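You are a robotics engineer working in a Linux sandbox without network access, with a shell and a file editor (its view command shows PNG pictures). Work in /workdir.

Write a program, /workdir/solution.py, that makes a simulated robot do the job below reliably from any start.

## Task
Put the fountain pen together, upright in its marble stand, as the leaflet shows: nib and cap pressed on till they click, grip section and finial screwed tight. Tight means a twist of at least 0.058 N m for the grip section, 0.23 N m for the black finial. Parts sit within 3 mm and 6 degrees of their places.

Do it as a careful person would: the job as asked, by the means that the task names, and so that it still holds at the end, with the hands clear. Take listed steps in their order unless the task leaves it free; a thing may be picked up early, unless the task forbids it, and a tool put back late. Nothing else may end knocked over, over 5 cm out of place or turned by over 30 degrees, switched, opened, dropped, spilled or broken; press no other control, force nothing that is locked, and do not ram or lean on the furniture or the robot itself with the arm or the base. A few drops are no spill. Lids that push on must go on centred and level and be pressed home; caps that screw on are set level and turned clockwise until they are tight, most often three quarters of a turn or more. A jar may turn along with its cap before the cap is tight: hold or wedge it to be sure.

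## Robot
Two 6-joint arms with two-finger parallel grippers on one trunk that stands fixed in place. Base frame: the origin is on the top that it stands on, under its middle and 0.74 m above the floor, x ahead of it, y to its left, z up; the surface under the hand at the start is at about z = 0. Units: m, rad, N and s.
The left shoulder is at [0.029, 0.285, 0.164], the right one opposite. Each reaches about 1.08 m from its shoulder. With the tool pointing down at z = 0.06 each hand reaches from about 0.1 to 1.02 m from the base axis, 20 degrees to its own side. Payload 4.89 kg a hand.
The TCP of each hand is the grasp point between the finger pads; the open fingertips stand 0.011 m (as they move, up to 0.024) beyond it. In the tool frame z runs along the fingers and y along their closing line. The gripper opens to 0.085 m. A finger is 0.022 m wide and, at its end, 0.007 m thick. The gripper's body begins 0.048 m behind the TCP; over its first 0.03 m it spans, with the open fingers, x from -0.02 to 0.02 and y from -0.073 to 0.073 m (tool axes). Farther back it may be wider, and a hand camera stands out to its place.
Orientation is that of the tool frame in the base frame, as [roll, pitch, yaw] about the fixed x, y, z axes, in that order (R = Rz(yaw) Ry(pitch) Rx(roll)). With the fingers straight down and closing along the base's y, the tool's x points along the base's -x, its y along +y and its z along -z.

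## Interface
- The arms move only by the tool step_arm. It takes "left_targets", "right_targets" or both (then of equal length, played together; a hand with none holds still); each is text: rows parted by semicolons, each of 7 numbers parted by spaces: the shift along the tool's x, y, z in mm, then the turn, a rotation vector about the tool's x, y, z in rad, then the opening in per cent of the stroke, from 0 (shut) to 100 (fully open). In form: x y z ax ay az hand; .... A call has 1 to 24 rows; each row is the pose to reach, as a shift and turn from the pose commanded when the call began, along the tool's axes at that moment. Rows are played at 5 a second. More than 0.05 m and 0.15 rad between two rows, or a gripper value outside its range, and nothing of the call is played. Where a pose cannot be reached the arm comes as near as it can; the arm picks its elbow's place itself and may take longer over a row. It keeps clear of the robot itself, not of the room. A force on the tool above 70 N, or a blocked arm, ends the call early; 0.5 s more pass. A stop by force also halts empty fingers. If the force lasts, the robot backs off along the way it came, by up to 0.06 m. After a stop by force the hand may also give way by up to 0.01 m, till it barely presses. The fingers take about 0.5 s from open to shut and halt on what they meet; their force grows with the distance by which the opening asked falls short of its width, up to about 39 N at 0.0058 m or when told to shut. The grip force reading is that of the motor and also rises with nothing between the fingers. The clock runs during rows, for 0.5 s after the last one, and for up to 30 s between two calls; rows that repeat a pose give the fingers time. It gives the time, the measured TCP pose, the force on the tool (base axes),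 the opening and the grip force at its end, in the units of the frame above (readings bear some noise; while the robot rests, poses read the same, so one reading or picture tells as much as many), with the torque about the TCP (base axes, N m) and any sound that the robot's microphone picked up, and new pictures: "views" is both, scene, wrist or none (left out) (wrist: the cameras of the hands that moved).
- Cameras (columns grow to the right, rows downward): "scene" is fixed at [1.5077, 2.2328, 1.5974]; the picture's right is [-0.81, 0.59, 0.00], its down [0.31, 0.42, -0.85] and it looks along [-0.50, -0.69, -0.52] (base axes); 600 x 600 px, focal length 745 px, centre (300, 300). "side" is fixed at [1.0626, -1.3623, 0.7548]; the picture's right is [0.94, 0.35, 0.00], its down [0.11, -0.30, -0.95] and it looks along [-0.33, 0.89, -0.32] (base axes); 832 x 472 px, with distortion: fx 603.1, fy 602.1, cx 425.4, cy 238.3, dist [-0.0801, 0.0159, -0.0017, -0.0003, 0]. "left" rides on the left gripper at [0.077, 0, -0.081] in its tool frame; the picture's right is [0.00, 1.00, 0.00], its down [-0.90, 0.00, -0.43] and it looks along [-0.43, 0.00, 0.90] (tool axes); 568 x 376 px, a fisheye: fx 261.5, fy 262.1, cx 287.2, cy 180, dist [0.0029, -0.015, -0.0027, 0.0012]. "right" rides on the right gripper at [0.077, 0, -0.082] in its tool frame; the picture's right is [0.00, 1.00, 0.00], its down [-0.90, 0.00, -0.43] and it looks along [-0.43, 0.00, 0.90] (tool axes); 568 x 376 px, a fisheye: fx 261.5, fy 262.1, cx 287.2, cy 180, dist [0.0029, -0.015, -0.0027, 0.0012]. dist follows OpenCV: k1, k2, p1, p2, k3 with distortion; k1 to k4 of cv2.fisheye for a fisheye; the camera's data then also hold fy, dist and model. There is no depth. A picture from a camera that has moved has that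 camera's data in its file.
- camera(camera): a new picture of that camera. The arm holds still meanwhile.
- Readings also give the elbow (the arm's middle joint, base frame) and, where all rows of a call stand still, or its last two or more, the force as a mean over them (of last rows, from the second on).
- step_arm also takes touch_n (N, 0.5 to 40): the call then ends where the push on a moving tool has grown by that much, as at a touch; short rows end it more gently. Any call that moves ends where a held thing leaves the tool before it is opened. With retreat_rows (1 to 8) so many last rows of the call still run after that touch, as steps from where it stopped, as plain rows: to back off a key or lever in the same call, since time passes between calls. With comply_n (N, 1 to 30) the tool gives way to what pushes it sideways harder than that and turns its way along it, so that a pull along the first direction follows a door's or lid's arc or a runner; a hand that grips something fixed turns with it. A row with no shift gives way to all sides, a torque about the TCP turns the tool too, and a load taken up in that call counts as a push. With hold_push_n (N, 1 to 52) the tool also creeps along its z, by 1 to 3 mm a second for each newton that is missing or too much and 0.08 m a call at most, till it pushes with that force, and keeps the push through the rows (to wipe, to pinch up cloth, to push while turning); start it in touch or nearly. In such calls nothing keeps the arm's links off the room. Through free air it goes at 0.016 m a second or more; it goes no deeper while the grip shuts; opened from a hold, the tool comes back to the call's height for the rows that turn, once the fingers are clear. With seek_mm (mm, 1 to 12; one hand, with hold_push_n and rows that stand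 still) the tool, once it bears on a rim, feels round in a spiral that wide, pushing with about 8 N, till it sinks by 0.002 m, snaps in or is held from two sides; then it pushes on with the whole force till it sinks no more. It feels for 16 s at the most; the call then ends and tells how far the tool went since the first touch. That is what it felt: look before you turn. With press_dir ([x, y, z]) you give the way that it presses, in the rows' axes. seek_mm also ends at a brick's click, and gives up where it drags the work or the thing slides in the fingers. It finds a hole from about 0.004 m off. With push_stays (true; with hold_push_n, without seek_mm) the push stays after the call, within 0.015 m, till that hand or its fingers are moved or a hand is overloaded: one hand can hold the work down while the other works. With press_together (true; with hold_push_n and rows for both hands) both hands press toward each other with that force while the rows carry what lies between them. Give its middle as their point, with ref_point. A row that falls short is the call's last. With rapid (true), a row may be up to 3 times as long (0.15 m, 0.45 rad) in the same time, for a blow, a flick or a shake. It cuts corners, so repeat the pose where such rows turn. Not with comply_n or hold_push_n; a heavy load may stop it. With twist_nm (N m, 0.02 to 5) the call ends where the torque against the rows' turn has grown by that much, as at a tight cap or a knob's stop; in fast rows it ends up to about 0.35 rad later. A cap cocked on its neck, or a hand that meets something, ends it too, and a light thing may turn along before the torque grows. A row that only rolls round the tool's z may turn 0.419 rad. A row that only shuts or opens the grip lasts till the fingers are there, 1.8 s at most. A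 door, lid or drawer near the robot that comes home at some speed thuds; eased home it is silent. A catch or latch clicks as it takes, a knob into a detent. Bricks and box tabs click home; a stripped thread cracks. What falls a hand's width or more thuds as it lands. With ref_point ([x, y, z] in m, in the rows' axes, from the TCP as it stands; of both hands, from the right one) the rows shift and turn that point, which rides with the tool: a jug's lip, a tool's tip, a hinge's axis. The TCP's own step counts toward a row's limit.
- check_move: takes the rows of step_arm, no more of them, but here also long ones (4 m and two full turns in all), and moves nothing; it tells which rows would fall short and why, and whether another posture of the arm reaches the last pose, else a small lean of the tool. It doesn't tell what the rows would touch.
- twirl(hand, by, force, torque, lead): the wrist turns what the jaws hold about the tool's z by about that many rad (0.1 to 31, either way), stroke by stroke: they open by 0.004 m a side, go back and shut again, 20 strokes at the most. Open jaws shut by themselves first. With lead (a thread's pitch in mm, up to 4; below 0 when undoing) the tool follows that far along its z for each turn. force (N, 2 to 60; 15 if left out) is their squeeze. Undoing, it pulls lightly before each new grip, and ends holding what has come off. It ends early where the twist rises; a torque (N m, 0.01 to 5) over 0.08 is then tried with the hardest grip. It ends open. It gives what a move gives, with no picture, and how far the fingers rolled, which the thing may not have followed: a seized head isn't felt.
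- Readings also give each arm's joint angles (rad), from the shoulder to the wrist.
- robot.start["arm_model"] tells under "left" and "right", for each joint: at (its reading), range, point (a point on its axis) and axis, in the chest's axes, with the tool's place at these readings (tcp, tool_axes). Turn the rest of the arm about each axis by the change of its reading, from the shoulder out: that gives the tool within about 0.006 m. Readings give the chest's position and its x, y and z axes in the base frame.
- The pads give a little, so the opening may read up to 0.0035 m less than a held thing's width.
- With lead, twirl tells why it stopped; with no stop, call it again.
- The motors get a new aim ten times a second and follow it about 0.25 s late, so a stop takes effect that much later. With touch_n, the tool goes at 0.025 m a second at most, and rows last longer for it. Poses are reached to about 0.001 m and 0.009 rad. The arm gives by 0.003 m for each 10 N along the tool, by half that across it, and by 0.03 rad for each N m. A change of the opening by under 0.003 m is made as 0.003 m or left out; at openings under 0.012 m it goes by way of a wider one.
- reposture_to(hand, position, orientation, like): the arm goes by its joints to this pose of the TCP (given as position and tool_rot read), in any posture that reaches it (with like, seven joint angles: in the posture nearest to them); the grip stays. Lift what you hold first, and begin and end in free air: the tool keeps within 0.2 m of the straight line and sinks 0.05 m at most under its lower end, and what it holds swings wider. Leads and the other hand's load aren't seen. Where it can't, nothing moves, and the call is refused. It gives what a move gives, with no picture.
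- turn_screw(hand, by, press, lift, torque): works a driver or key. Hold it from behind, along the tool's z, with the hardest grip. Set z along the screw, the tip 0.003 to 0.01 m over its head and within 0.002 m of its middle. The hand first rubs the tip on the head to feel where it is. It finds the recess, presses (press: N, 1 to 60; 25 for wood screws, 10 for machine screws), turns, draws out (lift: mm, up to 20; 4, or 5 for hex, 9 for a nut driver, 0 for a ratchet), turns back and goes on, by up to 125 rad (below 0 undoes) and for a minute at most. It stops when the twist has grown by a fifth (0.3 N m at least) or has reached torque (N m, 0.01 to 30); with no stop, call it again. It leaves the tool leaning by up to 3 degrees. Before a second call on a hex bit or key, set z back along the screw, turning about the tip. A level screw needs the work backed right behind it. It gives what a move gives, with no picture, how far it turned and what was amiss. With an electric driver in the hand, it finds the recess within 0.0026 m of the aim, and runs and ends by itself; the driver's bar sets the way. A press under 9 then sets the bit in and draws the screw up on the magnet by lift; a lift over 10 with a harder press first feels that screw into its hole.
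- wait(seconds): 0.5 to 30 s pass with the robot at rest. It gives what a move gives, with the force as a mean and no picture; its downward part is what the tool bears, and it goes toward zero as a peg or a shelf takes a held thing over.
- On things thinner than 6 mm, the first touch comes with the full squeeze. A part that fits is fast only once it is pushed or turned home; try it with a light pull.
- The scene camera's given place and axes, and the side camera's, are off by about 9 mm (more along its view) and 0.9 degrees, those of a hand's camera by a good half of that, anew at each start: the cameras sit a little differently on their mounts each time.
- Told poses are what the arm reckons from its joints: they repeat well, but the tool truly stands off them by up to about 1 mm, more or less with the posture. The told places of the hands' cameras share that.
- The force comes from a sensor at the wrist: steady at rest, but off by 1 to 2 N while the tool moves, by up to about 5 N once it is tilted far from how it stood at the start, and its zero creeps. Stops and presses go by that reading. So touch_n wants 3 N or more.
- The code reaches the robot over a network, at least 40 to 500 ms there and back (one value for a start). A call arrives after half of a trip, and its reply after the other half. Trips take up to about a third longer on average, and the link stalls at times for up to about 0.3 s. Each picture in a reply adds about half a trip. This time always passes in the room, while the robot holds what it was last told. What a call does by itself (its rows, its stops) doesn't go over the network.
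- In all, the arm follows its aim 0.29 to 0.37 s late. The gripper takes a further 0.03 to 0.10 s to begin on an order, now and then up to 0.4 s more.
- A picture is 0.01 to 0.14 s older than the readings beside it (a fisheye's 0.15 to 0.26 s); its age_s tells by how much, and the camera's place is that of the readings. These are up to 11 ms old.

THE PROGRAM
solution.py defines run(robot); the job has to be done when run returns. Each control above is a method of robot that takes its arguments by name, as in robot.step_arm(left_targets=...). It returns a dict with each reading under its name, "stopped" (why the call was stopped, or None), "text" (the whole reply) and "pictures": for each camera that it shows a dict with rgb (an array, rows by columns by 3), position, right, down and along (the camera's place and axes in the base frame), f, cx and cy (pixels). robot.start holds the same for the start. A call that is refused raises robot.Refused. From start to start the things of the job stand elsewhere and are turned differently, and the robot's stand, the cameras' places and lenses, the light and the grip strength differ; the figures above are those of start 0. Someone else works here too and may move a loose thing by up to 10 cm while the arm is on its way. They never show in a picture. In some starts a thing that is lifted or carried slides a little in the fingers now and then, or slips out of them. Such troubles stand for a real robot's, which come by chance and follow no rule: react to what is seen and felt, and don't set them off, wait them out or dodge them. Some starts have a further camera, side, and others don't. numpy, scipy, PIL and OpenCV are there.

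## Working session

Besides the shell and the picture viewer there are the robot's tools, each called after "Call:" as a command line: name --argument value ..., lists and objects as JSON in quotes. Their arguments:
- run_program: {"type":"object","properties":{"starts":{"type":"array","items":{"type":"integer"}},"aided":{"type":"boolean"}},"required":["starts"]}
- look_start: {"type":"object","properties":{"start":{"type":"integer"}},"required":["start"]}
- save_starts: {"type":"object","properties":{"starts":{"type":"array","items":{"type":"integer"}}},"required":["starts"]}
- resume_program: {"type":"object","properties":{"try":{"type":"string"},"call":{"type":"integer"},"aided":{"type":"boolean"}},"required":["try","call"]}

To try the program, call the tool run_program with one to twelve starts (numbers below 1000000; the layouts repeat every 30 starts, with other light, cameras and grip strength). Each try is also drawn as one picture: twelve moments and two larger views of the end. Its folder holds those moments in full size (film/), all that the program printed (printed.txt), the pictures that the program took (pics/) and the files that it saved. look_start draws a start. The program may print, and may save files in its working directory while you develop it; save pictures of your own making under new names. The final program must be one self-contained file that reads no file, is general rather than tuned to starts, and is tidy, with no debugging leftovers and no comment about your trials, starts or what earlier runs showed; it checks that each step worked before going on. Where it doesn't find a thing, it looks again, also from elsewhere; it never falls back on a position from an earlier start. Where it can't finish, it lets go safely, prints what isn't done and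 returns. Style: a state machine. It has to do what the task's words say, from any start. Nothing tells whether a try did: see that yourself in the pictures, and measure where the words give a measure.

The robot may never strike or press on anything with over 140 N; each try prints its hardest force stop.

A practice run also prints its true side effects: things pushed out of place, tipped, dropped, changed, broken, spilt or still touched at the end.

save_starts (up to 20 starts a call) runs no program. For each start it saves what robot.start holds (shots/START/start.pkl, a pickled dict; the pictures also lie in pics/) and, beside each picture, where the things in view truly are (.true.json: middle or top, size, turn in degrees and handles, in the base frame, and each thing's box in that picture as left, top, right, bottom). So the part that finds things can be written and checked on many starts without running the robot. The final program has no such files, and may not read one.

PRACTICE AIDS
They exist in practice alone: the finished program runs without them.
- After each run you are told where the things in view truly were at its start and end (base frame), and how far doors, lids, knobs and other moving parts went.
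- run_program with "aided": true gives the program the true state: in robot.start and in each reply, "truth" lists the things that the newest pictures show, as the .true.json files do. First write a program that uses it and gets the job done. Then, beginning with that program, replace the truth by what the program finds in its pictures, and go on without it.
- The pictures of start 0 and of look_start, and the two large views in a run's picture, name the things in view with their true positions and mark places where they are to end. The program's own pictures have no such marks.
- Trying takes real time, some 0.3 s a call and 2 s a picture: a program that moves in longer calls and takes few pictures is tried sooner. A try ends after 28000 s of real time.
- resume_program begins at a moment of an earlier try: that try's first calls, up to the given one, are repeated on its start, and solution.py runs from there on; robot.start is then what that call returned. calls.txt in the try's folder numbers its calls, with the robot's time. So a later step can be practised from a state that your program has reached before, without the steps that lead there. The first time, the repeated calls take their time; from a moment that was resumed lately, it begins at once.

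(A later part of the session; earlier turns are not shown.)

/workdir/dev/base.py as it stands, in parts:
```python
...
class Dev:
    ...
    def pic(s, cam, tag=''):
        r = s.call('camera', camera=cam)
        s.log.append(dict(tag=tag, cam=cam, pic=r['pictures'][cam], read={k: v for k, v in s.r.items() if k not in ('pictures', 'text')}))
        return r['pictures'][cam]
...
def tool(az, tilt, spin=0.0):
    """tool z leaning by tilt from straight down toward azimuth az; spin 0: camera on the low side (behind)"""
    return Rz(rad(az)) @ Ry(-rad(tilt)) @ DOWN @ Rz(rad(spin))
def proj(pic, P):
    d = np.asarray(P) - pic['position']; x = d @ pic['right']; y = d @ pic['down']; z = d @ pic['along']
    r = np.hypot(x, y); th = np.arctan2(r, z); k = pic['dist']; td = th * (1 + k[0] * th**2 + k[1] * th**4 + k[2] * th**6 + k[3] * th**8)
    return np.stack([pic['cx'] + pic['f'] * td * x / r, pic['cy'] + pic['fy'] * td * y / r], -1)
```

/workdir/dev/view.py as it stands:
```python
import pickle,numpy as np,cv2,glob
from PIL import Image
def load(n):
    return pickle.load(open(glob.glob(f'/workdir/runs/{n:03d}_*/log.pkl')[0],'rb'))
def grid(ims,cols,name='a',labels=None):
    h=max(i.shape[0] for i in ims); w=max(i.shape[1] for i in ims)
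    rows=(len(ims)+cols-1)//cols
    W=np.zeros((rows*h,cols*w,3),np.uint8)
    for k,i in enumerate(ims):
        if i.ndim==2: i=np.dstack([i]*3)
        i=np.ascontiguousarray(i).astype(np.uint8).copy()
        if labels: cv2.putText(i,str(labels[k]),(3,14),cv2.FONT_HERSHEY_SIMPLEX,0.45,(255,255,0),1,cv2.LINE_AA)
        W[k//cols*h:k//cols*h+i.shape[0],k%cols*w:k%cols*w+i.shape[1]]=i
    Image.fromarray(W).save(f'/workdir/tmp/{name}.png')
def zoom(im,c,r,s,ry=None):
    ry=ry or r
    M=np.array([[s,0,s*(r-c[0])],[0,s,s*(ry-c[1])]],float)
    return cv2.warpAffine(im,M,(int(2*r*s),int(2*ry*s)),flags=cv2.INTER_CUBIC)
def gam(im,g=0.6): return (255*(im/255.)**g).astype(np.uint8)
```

Call:
run_program --starts '[20]' --aided true

```text
start 20: the program ran to its end; ended at 216 s after 93 calls; force stops 0; side effects: none; picture: runs/006_start20/film.png
truly, at the start (base frame, m): pen barrel middle [0.545, -0.22, 0.053], turned 90.0 degrees; ink cartridge middle [0.545, -0.3, 0.05], turned 90.0 degrees; gold band middle [0.445, -0.22, 0.024], turned 90.0 degrees; pocket clip middle [0.601, 0.1, 0.018], turned 27.0 degrees; grip section middle [0.635, -0.265, 0.016], turned 16.0 degrees; gold nib middle [0.566, 0.135, 0.014], turned 28.0 degrees; teal pen cap middle [0.399, -0.187, 0.019], turned 36.0 degrees; black finial middle [0.573, -0.092, 0.018], turned -99.0 degrees; fountain pen leaflet middle [0.189, -0.1, 0.133], turned 90.0 degrees; marble pen stand middle [0.455, -0.1, 0.035], turned 90.0 degrees; fountain pen board middle [0.465, -0.1, 0.03], turned 90.0 degrees
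truly, at the end (base frame, m): pen barrel middle [0.551, -0.217, 0.053], turned 94.0 degrees; ink cartridge middle [0.551, -0.298, 0.05], turned 94.0 degrees; gold band middle [0.452, -0.218, 0.024], turned 92.0 degrees; pocket clip middle [0.602, 0.102, 0.018], turned 27.0 degrees; grip section middle [0.637, -0.263, 0.017], turned -172.0 degrees; gold nib middle [0.632, 0.211, 0.014], turned 163.0 degrees; teal pen cap middle [0.401, -0.186, 0.019], turned 35.0 degrees; black finial middle [0.577, -0.089, 0.018], turned -99.0 degrees; squishy toy middle [0.3, 0.641, 0.186]
1] w 0.0511 0.1 q [0.148, 0.115, 0.0, 2.065, 2.18, 1.58, -1.415]  
 t=124.5 right [0.4853, -0.2404, 0.1202] [3.141, -0.002, -0.522] F [0.9, 0.0, -0.2] T [0.01, 0.14, 0.0] w 0.0252 0.0 q [0.106, 0.051, 0.0, 2.136, 2.189, 1.571, -2.513]  
 t=134.1 right [0.4948, -0.1998, 0.1199] [3.135, -0.001, 1.574] F [0.5, -0.4, -0.2] T [0.06, 0.06, 0.0] w 0.0085 0.1 q [0.19, 0.108, 0.0, 2.075, 2.19, 1.571, 1.758]  
 t=138.6 right [0.555, -0.2603, 0.0997] [3.14, -0.003, 3.135] F [0.3, -0.5, -0.3] T [0.07, 0.03, 0.02] w 0.0 35.3 q [0.051, 0.216, 0.0, 2.004, 2.217, 1.569, 0.058]  
 t=143.1 right [0.505, -0.1999, 0.12] [-3.14, 0.52, -1.569] F [0.0, 1.3, 0.3] T [-0.17, -0.01, -0.04] w 0.0166 0.1 q [-0.077, 0.086, 0.0, 2.187, 2.229, 1.052, -1.662]  
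 t=146.3 right [0.5048, -0.0998, 0.1401] [3.142, -0.349, -1.569] F [0.0, -1.4, -0.8] T [0.13, -0.02, -0.01] w 0.034 0.1 q [0.511, 0.332, 0.0, 1.717, 1.874, 1.874, -1.035]  
 t=150.8 right [0.5346, -0.1001, 0.1995] [-3.141, 0.0, -3.14] F [0.3, -0.2, -0.5] T [0.03, 0.04, -0.02] w 0.0681 0.1 q [0.356, 0.211, 0.0, 1.717, 1.93, 1.571, 0.356]  
STOPPED stopped in row 3 (right hand): the arm was blocked; the commanded pose is now the measured one
grip t=158.8 right [0.693, -0.2472, 0.0981] [-3.136, 0.436, -2.862] F [-0.1, -0.6, -1.4] T [0.1, -0.1, -0.01] w 0.0847 0.2 q [0.023, 0.41, 0.0, 1.948, 2.782, 1.468, -0.234] stopped in row 3 (right hand): the arm was blocked; the commanded pose is now the measured one 
grip t=169.2 right [0.6517, -0.3226, 0.0694] [-3.14, 0.433, 1.855] F [-0.6, -1.6, -0.9] T [0.16, -0.11, 0.06] w 0.0847 0.0 q [0.106, 0.464, 0.0, 1.841, 2.386, 1.997, 1.375]  
grip t=178.5 right [0.6872, -0.2953, 0.0706] [-3.136, 0.431, 2.62] F [-0.2, -1.1, -1.2] T [0.1, -0.1, 0.05] w 0.0847 0.2 q [0.077, 0.469, 0.0, 1.925, 2.756, 1.813, 0.557]  
barrel t=185.4 right [0.6158, -0.2201, 0.1246] [-3.141, 0.604, 3.14] F [-0.4, -1.0, -1.7] T [0.11, -0.19, 0.04] w 0.0847 0.0 q [0.154, 0.276, 0.0, 2.189, 3.063, 1.658, 0.127]  
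cart t=191.6 right [0.6153, -0.3, 0.1191] [3.141, 0.613, 3.14] F [-0.1, -0.5, -1.9] T [0.06, -0.2, 0.02] w 0.0847 0.0 q [-0.033, 0.237, 0.0, 2.276, 3.126, 1.552, -0.026]  
socket t=200.8 right [0.4553, -0.0317, 0.1006] [3.14, 0.53, -1.571] F [-0.4, 1.6, 0.7] T [-0.25, -0.06, -0.03] w 0.0847 0.0 q [0.307, 0.218, 0.0, 2.173, 2.566, 1.066, -1.22]  
band t=208.6 right [0.4453, -0.1517, 0.09] [3.134, 0.527, -1.574] F [-0.4, 2.0, 0.5] T [-0.28, -0.05, -0.04] w 0.0847 0.0 q [0.033, 0.065, 0.0, 2.339, 2.417, 1.044, -1.532]
```

```bash
cd /workdir && head -18 runs/006_start20/printed.txt | cut -c1-220; cd dev && python3 - <<'E'
from view import *
from base import *
L=load(6)
c=dict(clip=[0.601,0.1,0.018],grip=[0.637,-0.263,0.016],barrel=[0.551,-0.217,0.08],cart=[0.551,-0.298,0.075],socket=[0.461,-0.1,0.055],band=[0.452,-0.218,0.024])
ims=[];lab=[]
for l in L:
    if l['tag'] in c:
        u=proj(l['pic'],np.array(c[l['tag']]))
        ims.append(gam(zoom(l['pic']['rgb'],u,105 if l['tag']=='clip' else 70,2 if l['tag']=='clip' else 3,80 if l['tag']=='clip' else 53),0.8)); lab.append(l['tag'])
grid(ims,4,labels=lab)
E
```

```text
 t=4.7 left [0.5548, 0.0198, 0.2001] [3.142, 0.0, 3.142] F [0.9, 0.3, 0.9] T [-0.03, 0.13, 0.0] w 0.0851 0.1 q [0.468, 0.358, 0.0, 1.524, 1.881, 1.571, 0.468]  
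 t=9.2 left [0.5054, 0.0201, 0.1198] [-3.14, -0.002, 1.573] F [0.5, -0.3, 0.4] T [0.06, 0.07, 0.01] w 0.0511 0.0 q [0.506, 0.354, 0.0, 1.754, 2.107, 1.571, -1.063]  
 t=12.8 left [0.4849, 0.0396, 0.1199] [3.14, 0.0, 0.524] F [0.5, -0.4, -0.1] T [0.09, 0.06, 0.0] w 0.0252 0.0 q [0.492, 0.293, 0.0, 1.841, 2.135, 1.571, -2.126]  
 t=22.4 left [0.4952, -0.0002, 0.1202] [3.138, 0.002, -1.571] F [0.3, -0.3, 0.2] T [0.05, 0.03, -0.01] w 0.0089 0.1 q [0.545, 0.367, 0.0, 1.733, 2.096, 1.571, 2.115]  
 t=26.9 left [0.5552, 0.0597, 0.0998] [3.141, 0.0, -3.138] F [-0.3, -0.3, 0.1] T [0.05, -0.04, -0.01] w 0.0 40.5 q [0.408, 0.407, 0.0, 1.737, 2.145, 1.571, 0.412]  
 t=31.4 left [0.5046, 0.001, 0.12] [3.136, 0.525, 1.564] F [0.4, 1.3, -1.0] T [-0.25, -0.01, -0.12] w 0.0166 0.1 q [0.337, 0.3, 0.0, 1.993, 2.484, 1.079, -1.192]  
 t=34.6 left [0.5047, -0.0999, 0.1403] [3.141, -0.347, 1.567] F [-0.4, -0.6, 0.7] T [0.05, -0.03, 0.03] w 0.034 0.0 q [0.756, 0.665, 0.0, 1.18, 1.602, 1.822, -0.787]  
 t=39.1 left [0.5352, -0.1, 0.1997] [3.136, -0.005, -3.138] F [0.1, 0.5, -0.2] T [-0.05, 0.02, -0.01] w 0.0681 0.1 q [0.639, 0.522, 0.0, 1.281, 1.796, 1.573, 0.642]  
clip t=49.4 left [0.6581, 0.1287, 0.0592] [3.142, 0.609, -2.667] F [0.7, -1.7, 0.9] T [0.15, 0.16, 0.18] w 0.0847 0.0 q [0.414, 0.585, 0.0, 1.861, 2.862, 2.032, 0.789]  
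clip t=60.4 left [0.6296, 0.0435, 0.0597] [-3.138, 0.611, 2.042] F [0.3, 0.8, -0.3] T [-0.16, -0.02, -0.13] w 0.0847 0.0 q [0.223, 0.543, 0.0, 1.941, 2.904, 1.112, -0.778]  
clip t=71.4 left [0.5447, 0.0723, 0.0598] [-3.14, 0.605, 0.473] F [-0.4, 0.9, 0.5] T [-0.06, -0.13, 0.06] w 0.0847 0.1 q [0.237, 0.597, 0.0, 1.541, 1.653, 1.192, -2.525]  
clip t=82.9 left [0.6308, 0.0414, 0.0501] [3.14, 0.084, 2.039] F [1.0, 0.0, 0.4] T [0.02, 0.14, -0.03] w 0.0847 0.0 q [0.368, 0.593, 0.0, 1.609, 2.265, 1.515, -0.733]  
clip t=94.3 left [0.6589, 0.1297, 0.0495] [-3.138, 0.087, -2.672] F [0.7, -0.3, 0.1] T [0.06, 0.1, 0.01] w 0.0847 0.0 q [0.269, 0.565, 0.0, 1.66, 2.292, 1.627, 0.738]  
clip t=105.1 left [0.5903, 0.1622, 0.0605] [3.14, 0.611, -1.4] F [-0.1, -1.8, 1.7] T [0.13, 0.0, 0.06] w 0.0847 0.0 q [0.421, 0.618, 0.0, 1.534, 1.78, 2.066, 2.257]  
 t=116.4 right [0.5556, -0.2203, 0.1995] [3.14, -0.002, -3.14] F [0.1, -0.5, -0.5] T [0.07, -0.01, -0.01] w 0.0851 0.1 q [0.129, 0.124, 0.0, 1.824, 1.946, 1.569, 0.127]  
 t=120.8 right [0.5053, -0.2202, 0.1194] [3.141, -0.009, -1.578] F [0.2, -0.2, -0.4] T [0.03, 0.03, 0.01] w 0.0511 0.1 q [0.148, 0.115, 0.0, 2.065, 2.18, 1.58, -1.415]  
 t=124.5 right [0.4853, -0.2404, 0.1202] [3.141, -0.002, -0.522] F [0.9, 0.0, -0.2] T [0.01, 0.14, 0.0] w 0.0252 0.0 q [0.106, 0.051, 0.0, 2.136, 2.189, 1.571, -2.513]  
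 t=134.1 right [0.4948, -0.1998, 0.1199] [3.135, -0.001, 1.574] F [0.5, -0.4, -0.2] T [0.06, 0.06, 0.0] w 0.0085 0.1 q [0.19, 0.108, 0.0, 2.075, 2.19, 1.571, 1.758]  
```

View /workdir/tmp/a.png

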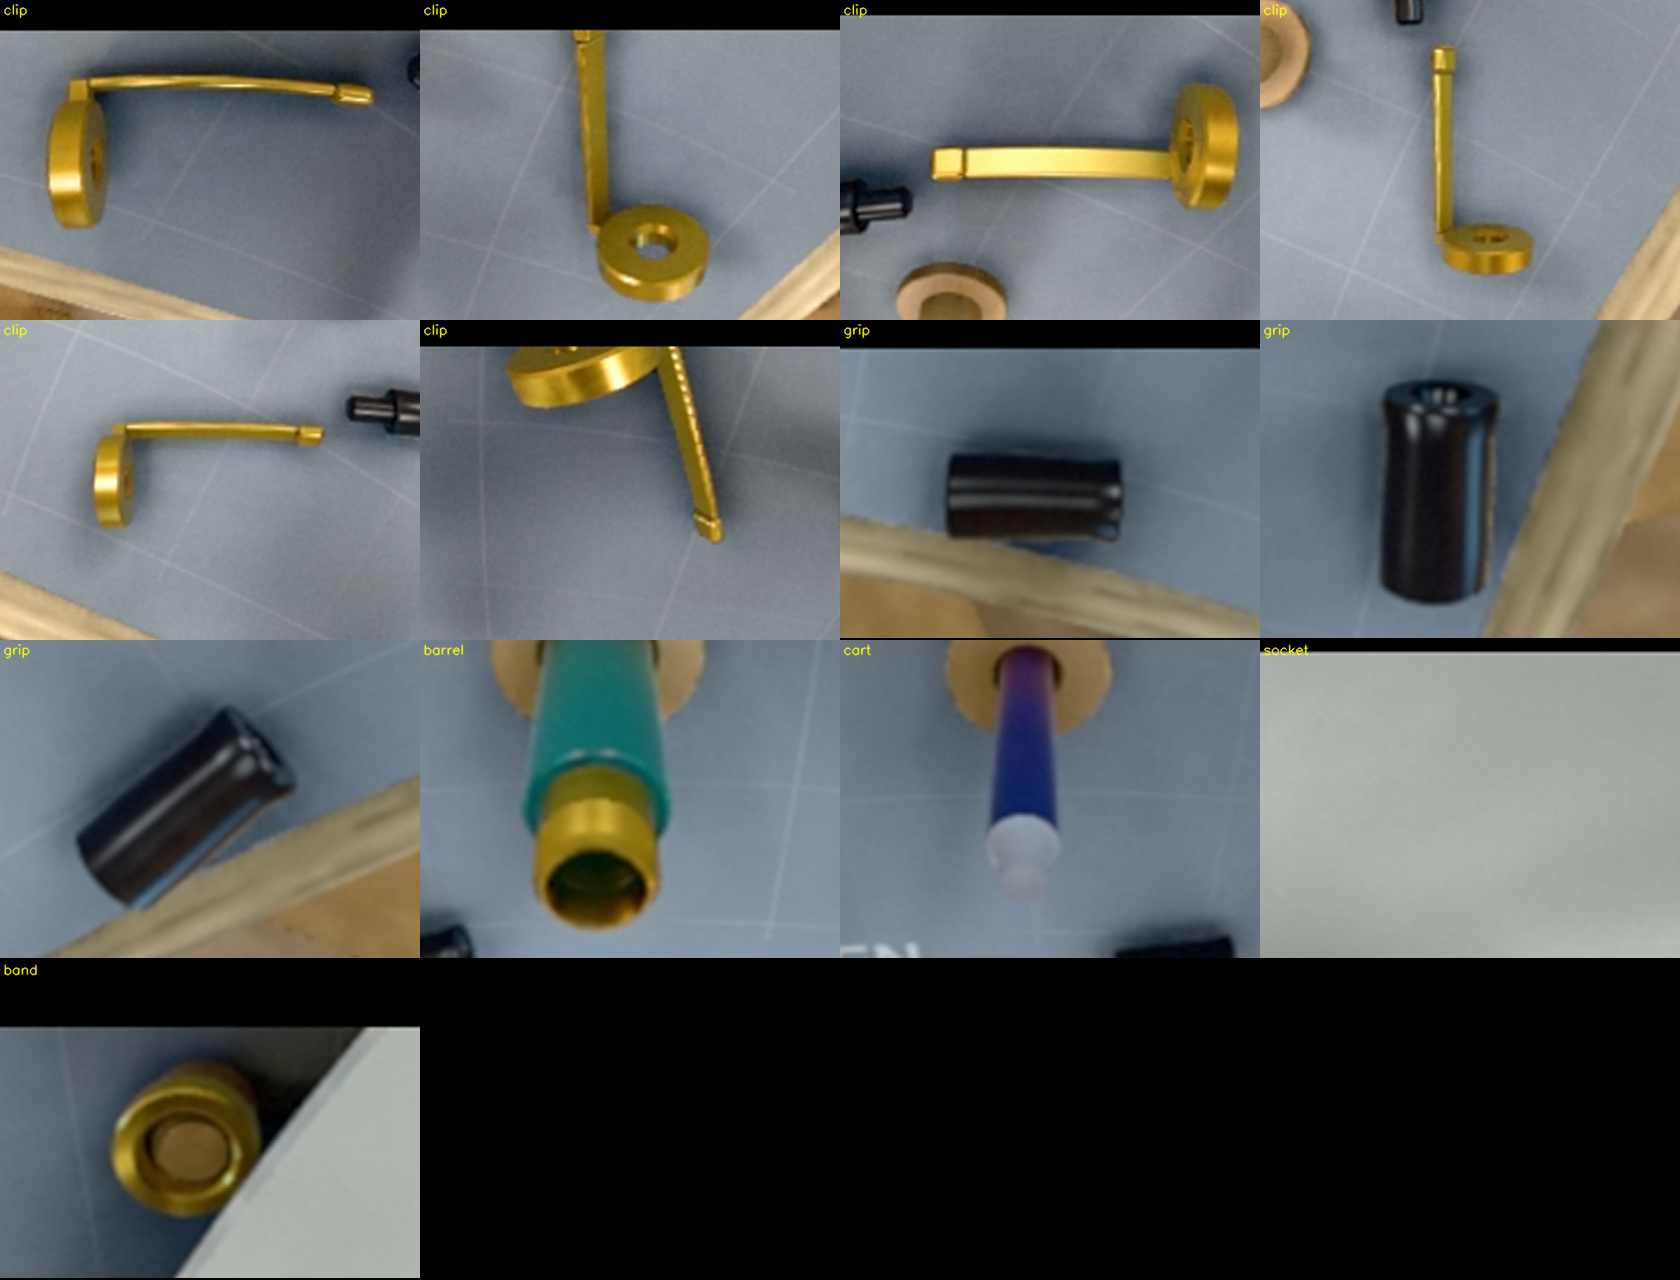

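```bash
cd /workdir && ls runs/006_start20/film; cd dev && python3 - <<'E'
from view import *
L=load(6)
fs=sorted(glob.glob('/workdir/runs/006_start20/film/*'))
ims=[np.array(Image.open(f).convert('RGB')) for f in fs]
print([i.shape for i in ims])
grid([cv2.resize(ims[k][100:420,0:400],None,fx=1.4,fy=1.4) for k in (7,9,11)]+[L[k]['pic']['rgb'] for k in (-7,-2,-1)],3)
E
```

```text
00_0s.png
01_27s.png
02_42s.png
03_60s.png
04_71s.png
05_88s.png
06_99s.png
07_121s.png
08_139s.png
09_164s.png
10_185s.png
11_216s.png
[(400, 640, 3), (400, 640, 3), (400, 640, 3), (400, 640, 3), (400, 640, 3), (400, 640, 3), (400, 640, 3), (400, 640, 3), (400, 640, 3), (400, 640, 3), (400, 640, 3), (400, 640, 3)]
```

View /workdir/tmp/a.png

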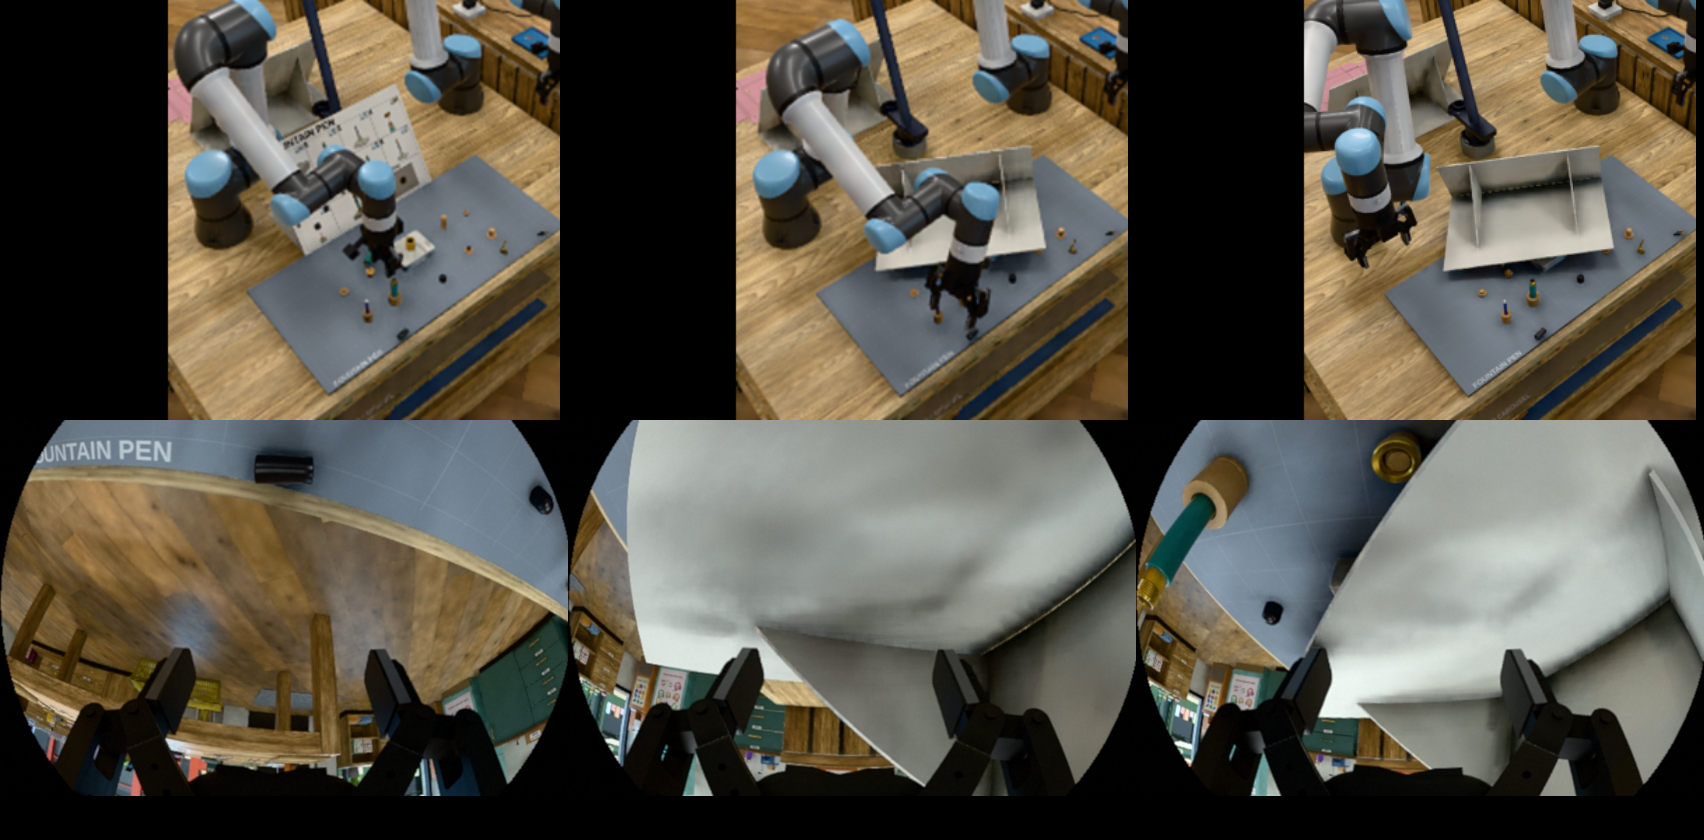

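```bash
cd /workdir
cd dev && python3 - <<'E'
from view import *
from base import *
L=[l for l in load(6) if l['tag']=='cal']
def ortho(pic,x0,x1,y0,y1,z,res=0.001):
    X,Y=np.meshgrid(np.arange(x0,x1,res),np.arange(y0,y1,res),indexing='ij')
    u=proj(pic,np.dstack([X,Y,X*0+z])).astype(np.float32)
    return cv2.remap(pic['rgb'],u[...,0],u[...,1],cv2.INTER_CUBIC)
grid([ortho(L[k]['pic'],0.26,0.67,-0.52,0.32,0.009) for k in (0,7,1,8)],2)
E
```

```text
(no output)
```

View /workdir/tmp/a.png

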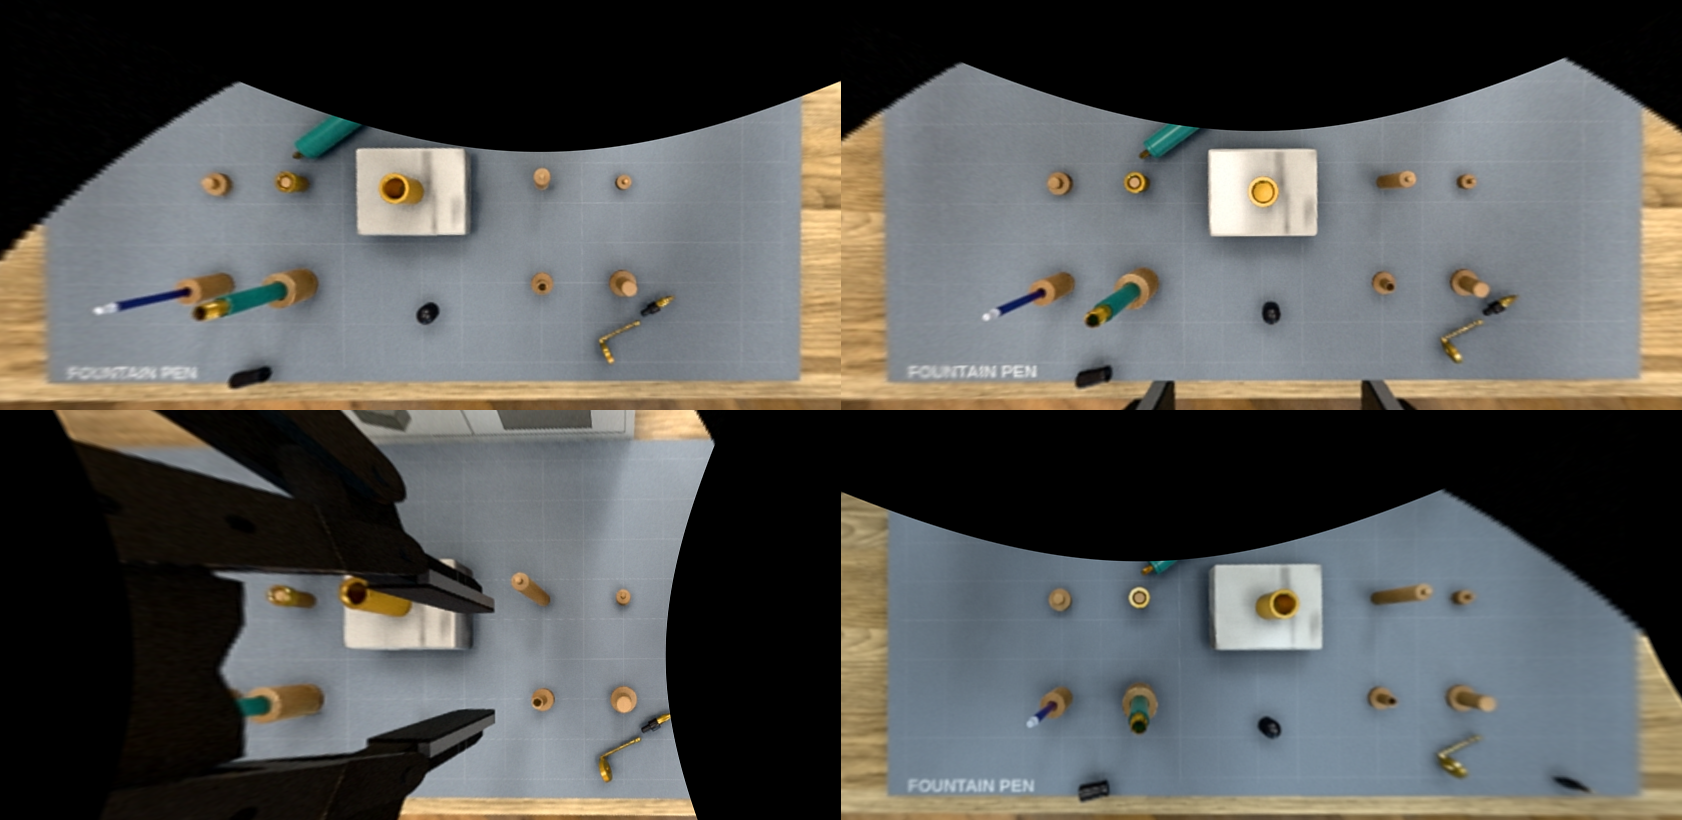

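```bash
cd /workdir/dev && python3 - <<'E'
from view import *
from base import *
ims=[]
for s in range(30):
    st=pickle.load(open(f'/workdir/shots/{s}/start.pkl','rb'))
    for h in ('left','right'):
        p=st['pictures'][h]; R=Rot.from_euler('xyz',st[h+'_tool_rot']).as_matrix()
        if s<10: print(s,h,R.T@(p['position']-st[h+'_position']),R.T@p['along'],R.T@p['right'],p['f'],p['fy'],p['cx'],p['cy'],p['dist'],p['rgb'].shape)
    ims.append(st['pictures']['left' if s%2 else 'right']['rgb'])
grid([cv2.resize(i,None,fx=.6,fy=.6,interpolation=cv2.INTER_AREA) for i in ims[:20]],5)
print(set(i.shape for i in ims))
E
```

```text
0 left [ 0.0765  0.0012 -0.0816] [-0.4313  0.0009  0.9022] [ 0.0004  1.     -0.0008] 261.5 262.1 287.2 180.0 [ 0.0029 -0.015  -0.0027  0.0012] (376, 568, 3)
0 right [ 0.0769 -0.     -0.0812] [-0.4315  0.0008  0.9022] [-0.0007  1.     -0.0013] 261.5 262.1 287.2 180.0 [ 0.0029 -0.015  -0.0027  0.0012] (376, 568, 3)
1 left [ 0.0773 -0.0011 -0.0814] [-0.4294 -0.0013  0.9032] [0.0002 1.     0.0015] 261.5 262.1 287.2 180.0 [ 0.0029 -0.015  -0.0027  0.0012] (376, 568, 3)
1 right [ 0.0786  0.0001 -0.0803] [-0.4289 -0.0011  0.9034] [-0.0003  1.      0.0011] 261.5 262.1 287.2 180.0 [ 0.0029 -0.015  -0.0027  0.0012] (376, 568, 3)
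2 left [ 0.0782 -0.0007 -0.0817] [-0.4311 -0.0003  0.9024] [-0.0016  1.     -0.0004] 261.5 262.1 287.2 180.0 [ 0.0029 -0.015  -0.0027  0.0012] (376, 568, 3)
2 right [ 0.0769  0.0001 -0.0809] [-0.4302  0.0007  0.9028] [-0.0006  1.     -0.0009] 261.5 262.1 287.2 180.0 [ 0.0029 -0.015  -0.0027  0.0012] (376, 568, 3)
3 left [ 0.0772  0.0011 -0.0813] [-0.4304 -0.0011  0.9027] [0.0009 1.     0.0017] 261.5 262.1 287.2 180.0 [ 0.0029 -0.015  -0.0027  0.0012] (376, 568, 3)
3 right [ 0.0768 -0.0004 -0.0808] [-0.4297  0.0007  0.9029] [ 0.0012  1.     -0.0002] 261.5 262.1 287.2 180.0 [ 0.0029 -0.015  -0.0027  0.0012] (376, 568, 3)
4 left [ 0.0782 -0.0002 -0.0813] [-0.4308 -0.      0.9024] [-0.  1.  0.] 261.5 262.1 287.2 180.0 [ 0.0029 -0.015  -0.0027  0.0012] (376, 568, 3)
4 right [ 0.0771  0.0005 -0.0803] [-0.4319 -0.0012  0.9019] [-0.0012  1.      0.0007] 261.5 262.1 287.2 180.0 [ 0.0029 -0.015  -0.0027  0.0012] (376, 568, 3)
5 left [ 0.0761 -0.0006 -0.0816] [-0.4307  0.0007  0.9025] [-0.001   1.     -0.0012] 261.5 262.1 287.2 180.0 [ 0.0029 -0.015  -0.0027  0.0012] (376, 568, 3)
5 right [ 0.077  -0.0001 -0.0812] [-0.4306  0.0004  0.9026] [-0.      1.     -0.0004] 261.5 262.1 287.2 180.0 [ 0.0029 -0.015  -0.0027  0.0012] (376, 568, 3)
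6 left [ 0.0774 -0.0008 -0.0817] [-0.4297  0.001   0.903 ] [ 0.0014  1.     -0.0004] 261.5 262.1 287.2 180.0 [ 0.0029 -0.015  -0.0027  0.0012] (376, 568, 3)
6 right [ 0.0768  0.0001 -0.0809] [-0.43   -0.0001  0.9028] [0.0017 1.     0.0008] 261.5 262.1 287.2 180.0 [ 0.0029 -0.015  -0.0027  0.0012] (376, 568, 3)
7 left [ 0.0779 -0.0012 -0.0813] [-0.4313 -0.0003  0.9022] [-0.0014  1.     -0.0003] 261.5 262.1 287.2 180.0 [ 0.0029 -0.015  -0.0027  0.0012] (376, 568, 3)
7 right [ 0.077   0.0004 -0.0808] [-0.431  -0.0017  0.9024] [-0.0013  1.      0.0012] 261.5 262.1 287.2 180.0 [ 0.0029 -0.015  -0.0027  0.0012] (376, 568, 3)
8 left [ 0.0776  0.0001 -0.0816] [-0.4312 -0.0003  0.9023] [0.001  1.     0.0008] 261.5 262.1 287.2 180.0 [ 0.0029 -0.015  -0.0027  0.0012] (376, 568, 3)
8 right [ 0.0766  0.0003 -0.0811] [-0.4312 -0.0003  0.9023] [0.0014 1.     0.0009] 261.5 262.1 287.2 180.0 [ 0.0029 -0.015  -0.0027  0.0012] (376, 568, 3)
9 left [ 0.0755 -0.0004 -0.081 ] [-0.4296  0.0012  0.903 ] [ 0.0009  1.     -0.0008] 261.5 262.1 287.2 180.0 [ 0.0029 -0.015  -0.0027  0.0012] (376, 568, 3)
9 right [ 0.0769 -0.0001 -0.0807] [-0.4297  0.0002  0.903 ] [-0.0007  1.     -0.0005] 261.5 262.1 287.2 180.0 [ 0.0029 -0.015  -0.0027  0.0012] (376, 568, 3)
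{(376, 568, 3)}
```

View /workdir/tmp/a.png

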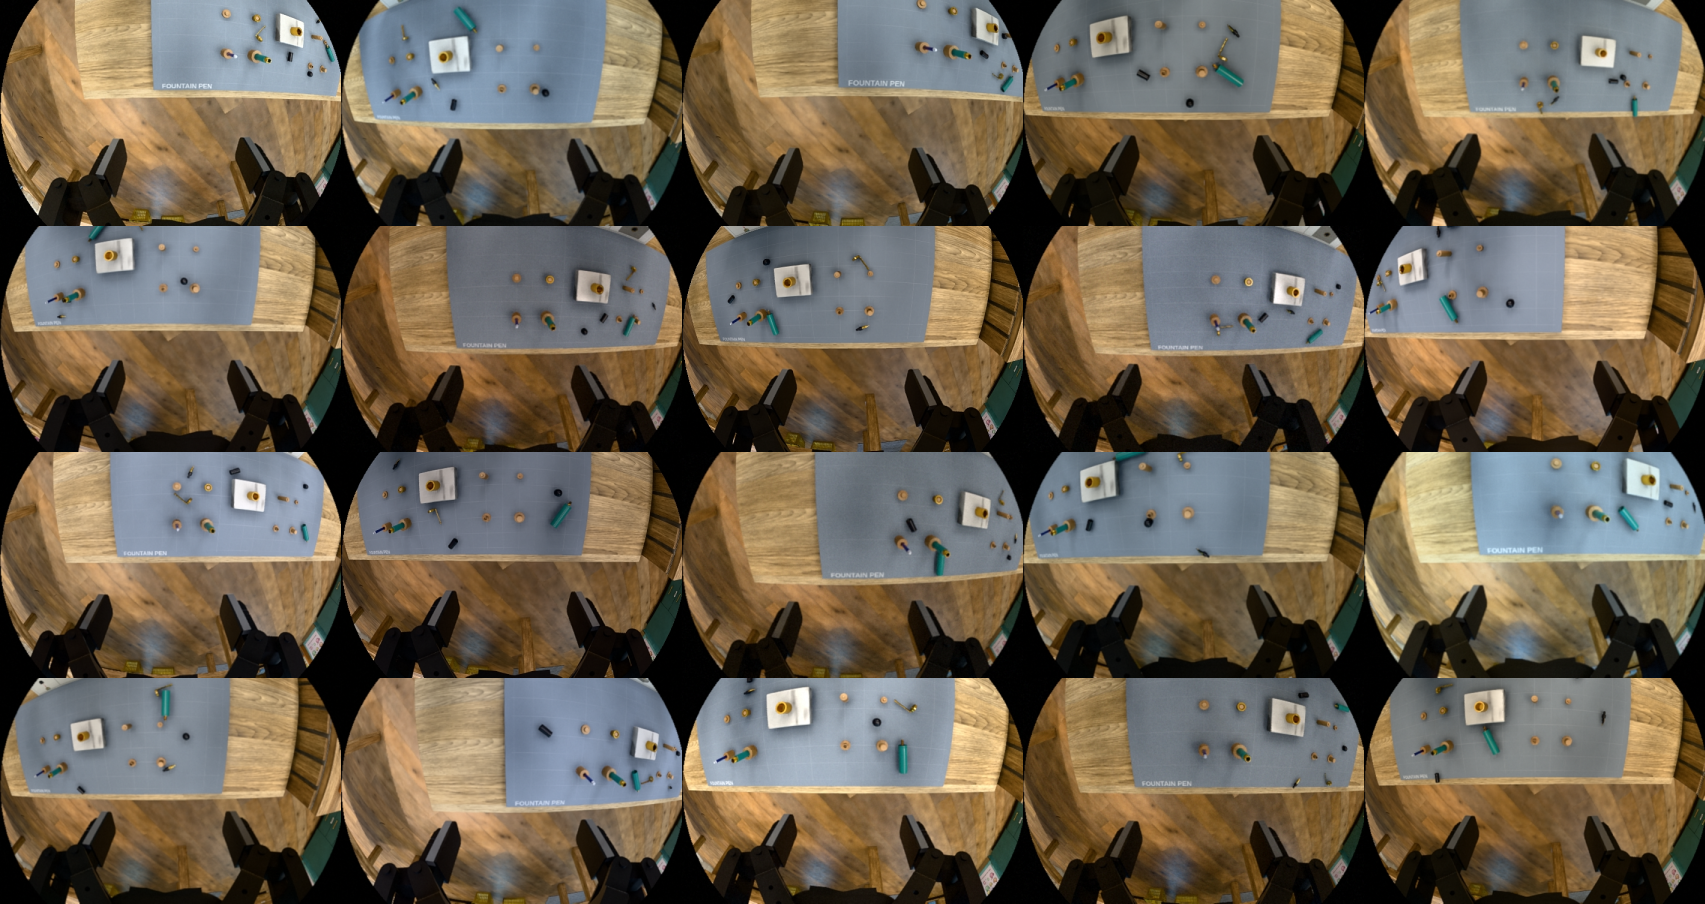

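```bash
cd /workdir/dev && python3 - <<'E'
from view import *
from base import *
for n in (6,):
  for l in load(n)[:24]:
    h=l['cam'];st=l['read'];p=l['pic']; R=Rot.from_euler('xyz',st[h+'_tool_rot']).as_matrix()
    print(h,(R.T@(p['position']-st[h+'_position'])*1e3).round(2),R.T@p['along'],R.T@p['right'])
st=pickle.load(open(f'/workdir/shots/20/start.pkl','rb'))
for h in ('left','right'):
    p=st['pictures'][h]; R=Rot.from_euler('xyz',st[h+'_tool_rot']).as_matrix()
    print(h,R.T@(p['position']-st[h+'_position']),R.T@p['along'],R.T@p['right'])
E
```

```text
left [ 75.6  -0.  -81.5] [-0.4317 -0.0005  0.902 ] [0.0003 1.     0.0007]
left [ 76.86   1.44 -81.35] [-0.4309  0.0012  0.9023] [ 0.0012  1.     -0.0008]
left [ 77.74   0.71 -81.6 ] [-0.4295  0.0013  0.903 ] [ 0.0011  1.     -0.001 ]
left [ 77.04  -1.22 -81.36] [-0.4294  0.      0.9031] [0.0016 1.     0.0007]
left [ 75.8    0.12 -81.4 ] [-0.4317 -0.0007  0.902 ] [0.0007 1.     0.0011]
left [ 76.99   1.53 -81.57] [-0.4303  0.0005  0.9027] [ 0.0008  1.     -0.0002]
left [ 76.57   1.08 -82.05] [-0.4299  0.0004  0.9029] [0.002  1.     0.0005]
left [ 75.61  -0.17 -81.43] [-0.4308 -0.0006  0.9025] [0.001  1.     0.0012]
left [ 76.37  -0.76 -80.81] [-0.4314  0.0006  0.9022] [ 0.0011  0.9999 -0.0002]
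left [ 76.2    0.89 -81.09] [-0.4307  0.0019  0.9026] [ 0.0008  1.     -0.0017]
left [ 78.07   0.64 -81.95] [-0.4306  0.0012  0.9026] [-0.0001  1.     -0.0014]
left [ 76.22   1.09 -81.38] [-0.4307  0.0002  0.9024] [0.0008 0.9999 0.0001]
left [ 75.94  -0.7  -81.51] [-0.4301  0.0007  0.9028] [ 0.0015  1.     -0.    ]
left [ 76.94  -1.11 -81.73] [-0.4295  0.0001  0.9031] [0.001  1.     0.0004]
right [ 76.96  -0.15 -80.75] [-0.432   0.0007  0.9019] [ 0.0013  1.     -0.0001]
right [ 77.23   0.1  -80.81] [-0.4306 -0.0007  0.9026] [0.0006 1.     0.001 ]
right [ 76.73   0.19 -80.75] [-0.4304 -0.0003  0.9026] [0.0008 1.     0.0008]
right [ 76.78  -0.22 -80.73] [-0.4301  0.0019  0.9028] [ 0.0011  1.     -0.0016]
right [ 76.94  -0.18 -80.77] [-0.4302 -0.0006  0.9027] [0.0011 1.     0.0013]
right [ 77.22  -0.04 -81.09] [-0.4295  0.0009  0.9031] [ 0.0013  1.     -0.0003]
right [ 76.67   0.45 -80.86] [-0.4303 -0.0007  0.9027] [0.0004 1.     0.001 ]
right [ 77.    -0.33 -81.1 ] [-0.4309  0.0004  0.9024] [0.0014 1.     0.0001]
right [ 77.21  -0.39 -81.09] [-0.4302  0.0013  0.9027] [ 0.0015  1.     -0.0007]
right [ 76.81  -0.16 -80.9 ] [-0.4311  0.0017  0.9023] [ 0.0011  1.     -0.0012]
left [ 0.0758 -0.0001 -0.0818] [-0.4312 -0.0003  0.9022] [0.0003 1.     0.0005]
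right [ 0.077   0.0001 -0.0813] [-0.4299  0.0002  0.9029] [ 0.0006  1.     -0.    ]
```

```bash
cd /workdir/dev && python3 - <<'E'
from view import *
from base import *
L=[l for l in load(6) if l['tag']=='cal']
ims=[gam(zoom(L[k]['pic']['rgb'],(290,260),135,3,75),0.6) for k in (1,2,3,7)]
L=[l for l in load(5) if l['tag']=='o']
L2=[l for l in load(5) if l['tag']=='g']
ims+= [gam(zoom(np.ascontiguousarray(np.rot90(l['pic']['rgb'],2)),(280,140),135,3,75),0.55) for l in (L2[0],L[2])]
grid(ims,2)
E
```

```text
(no output)
```

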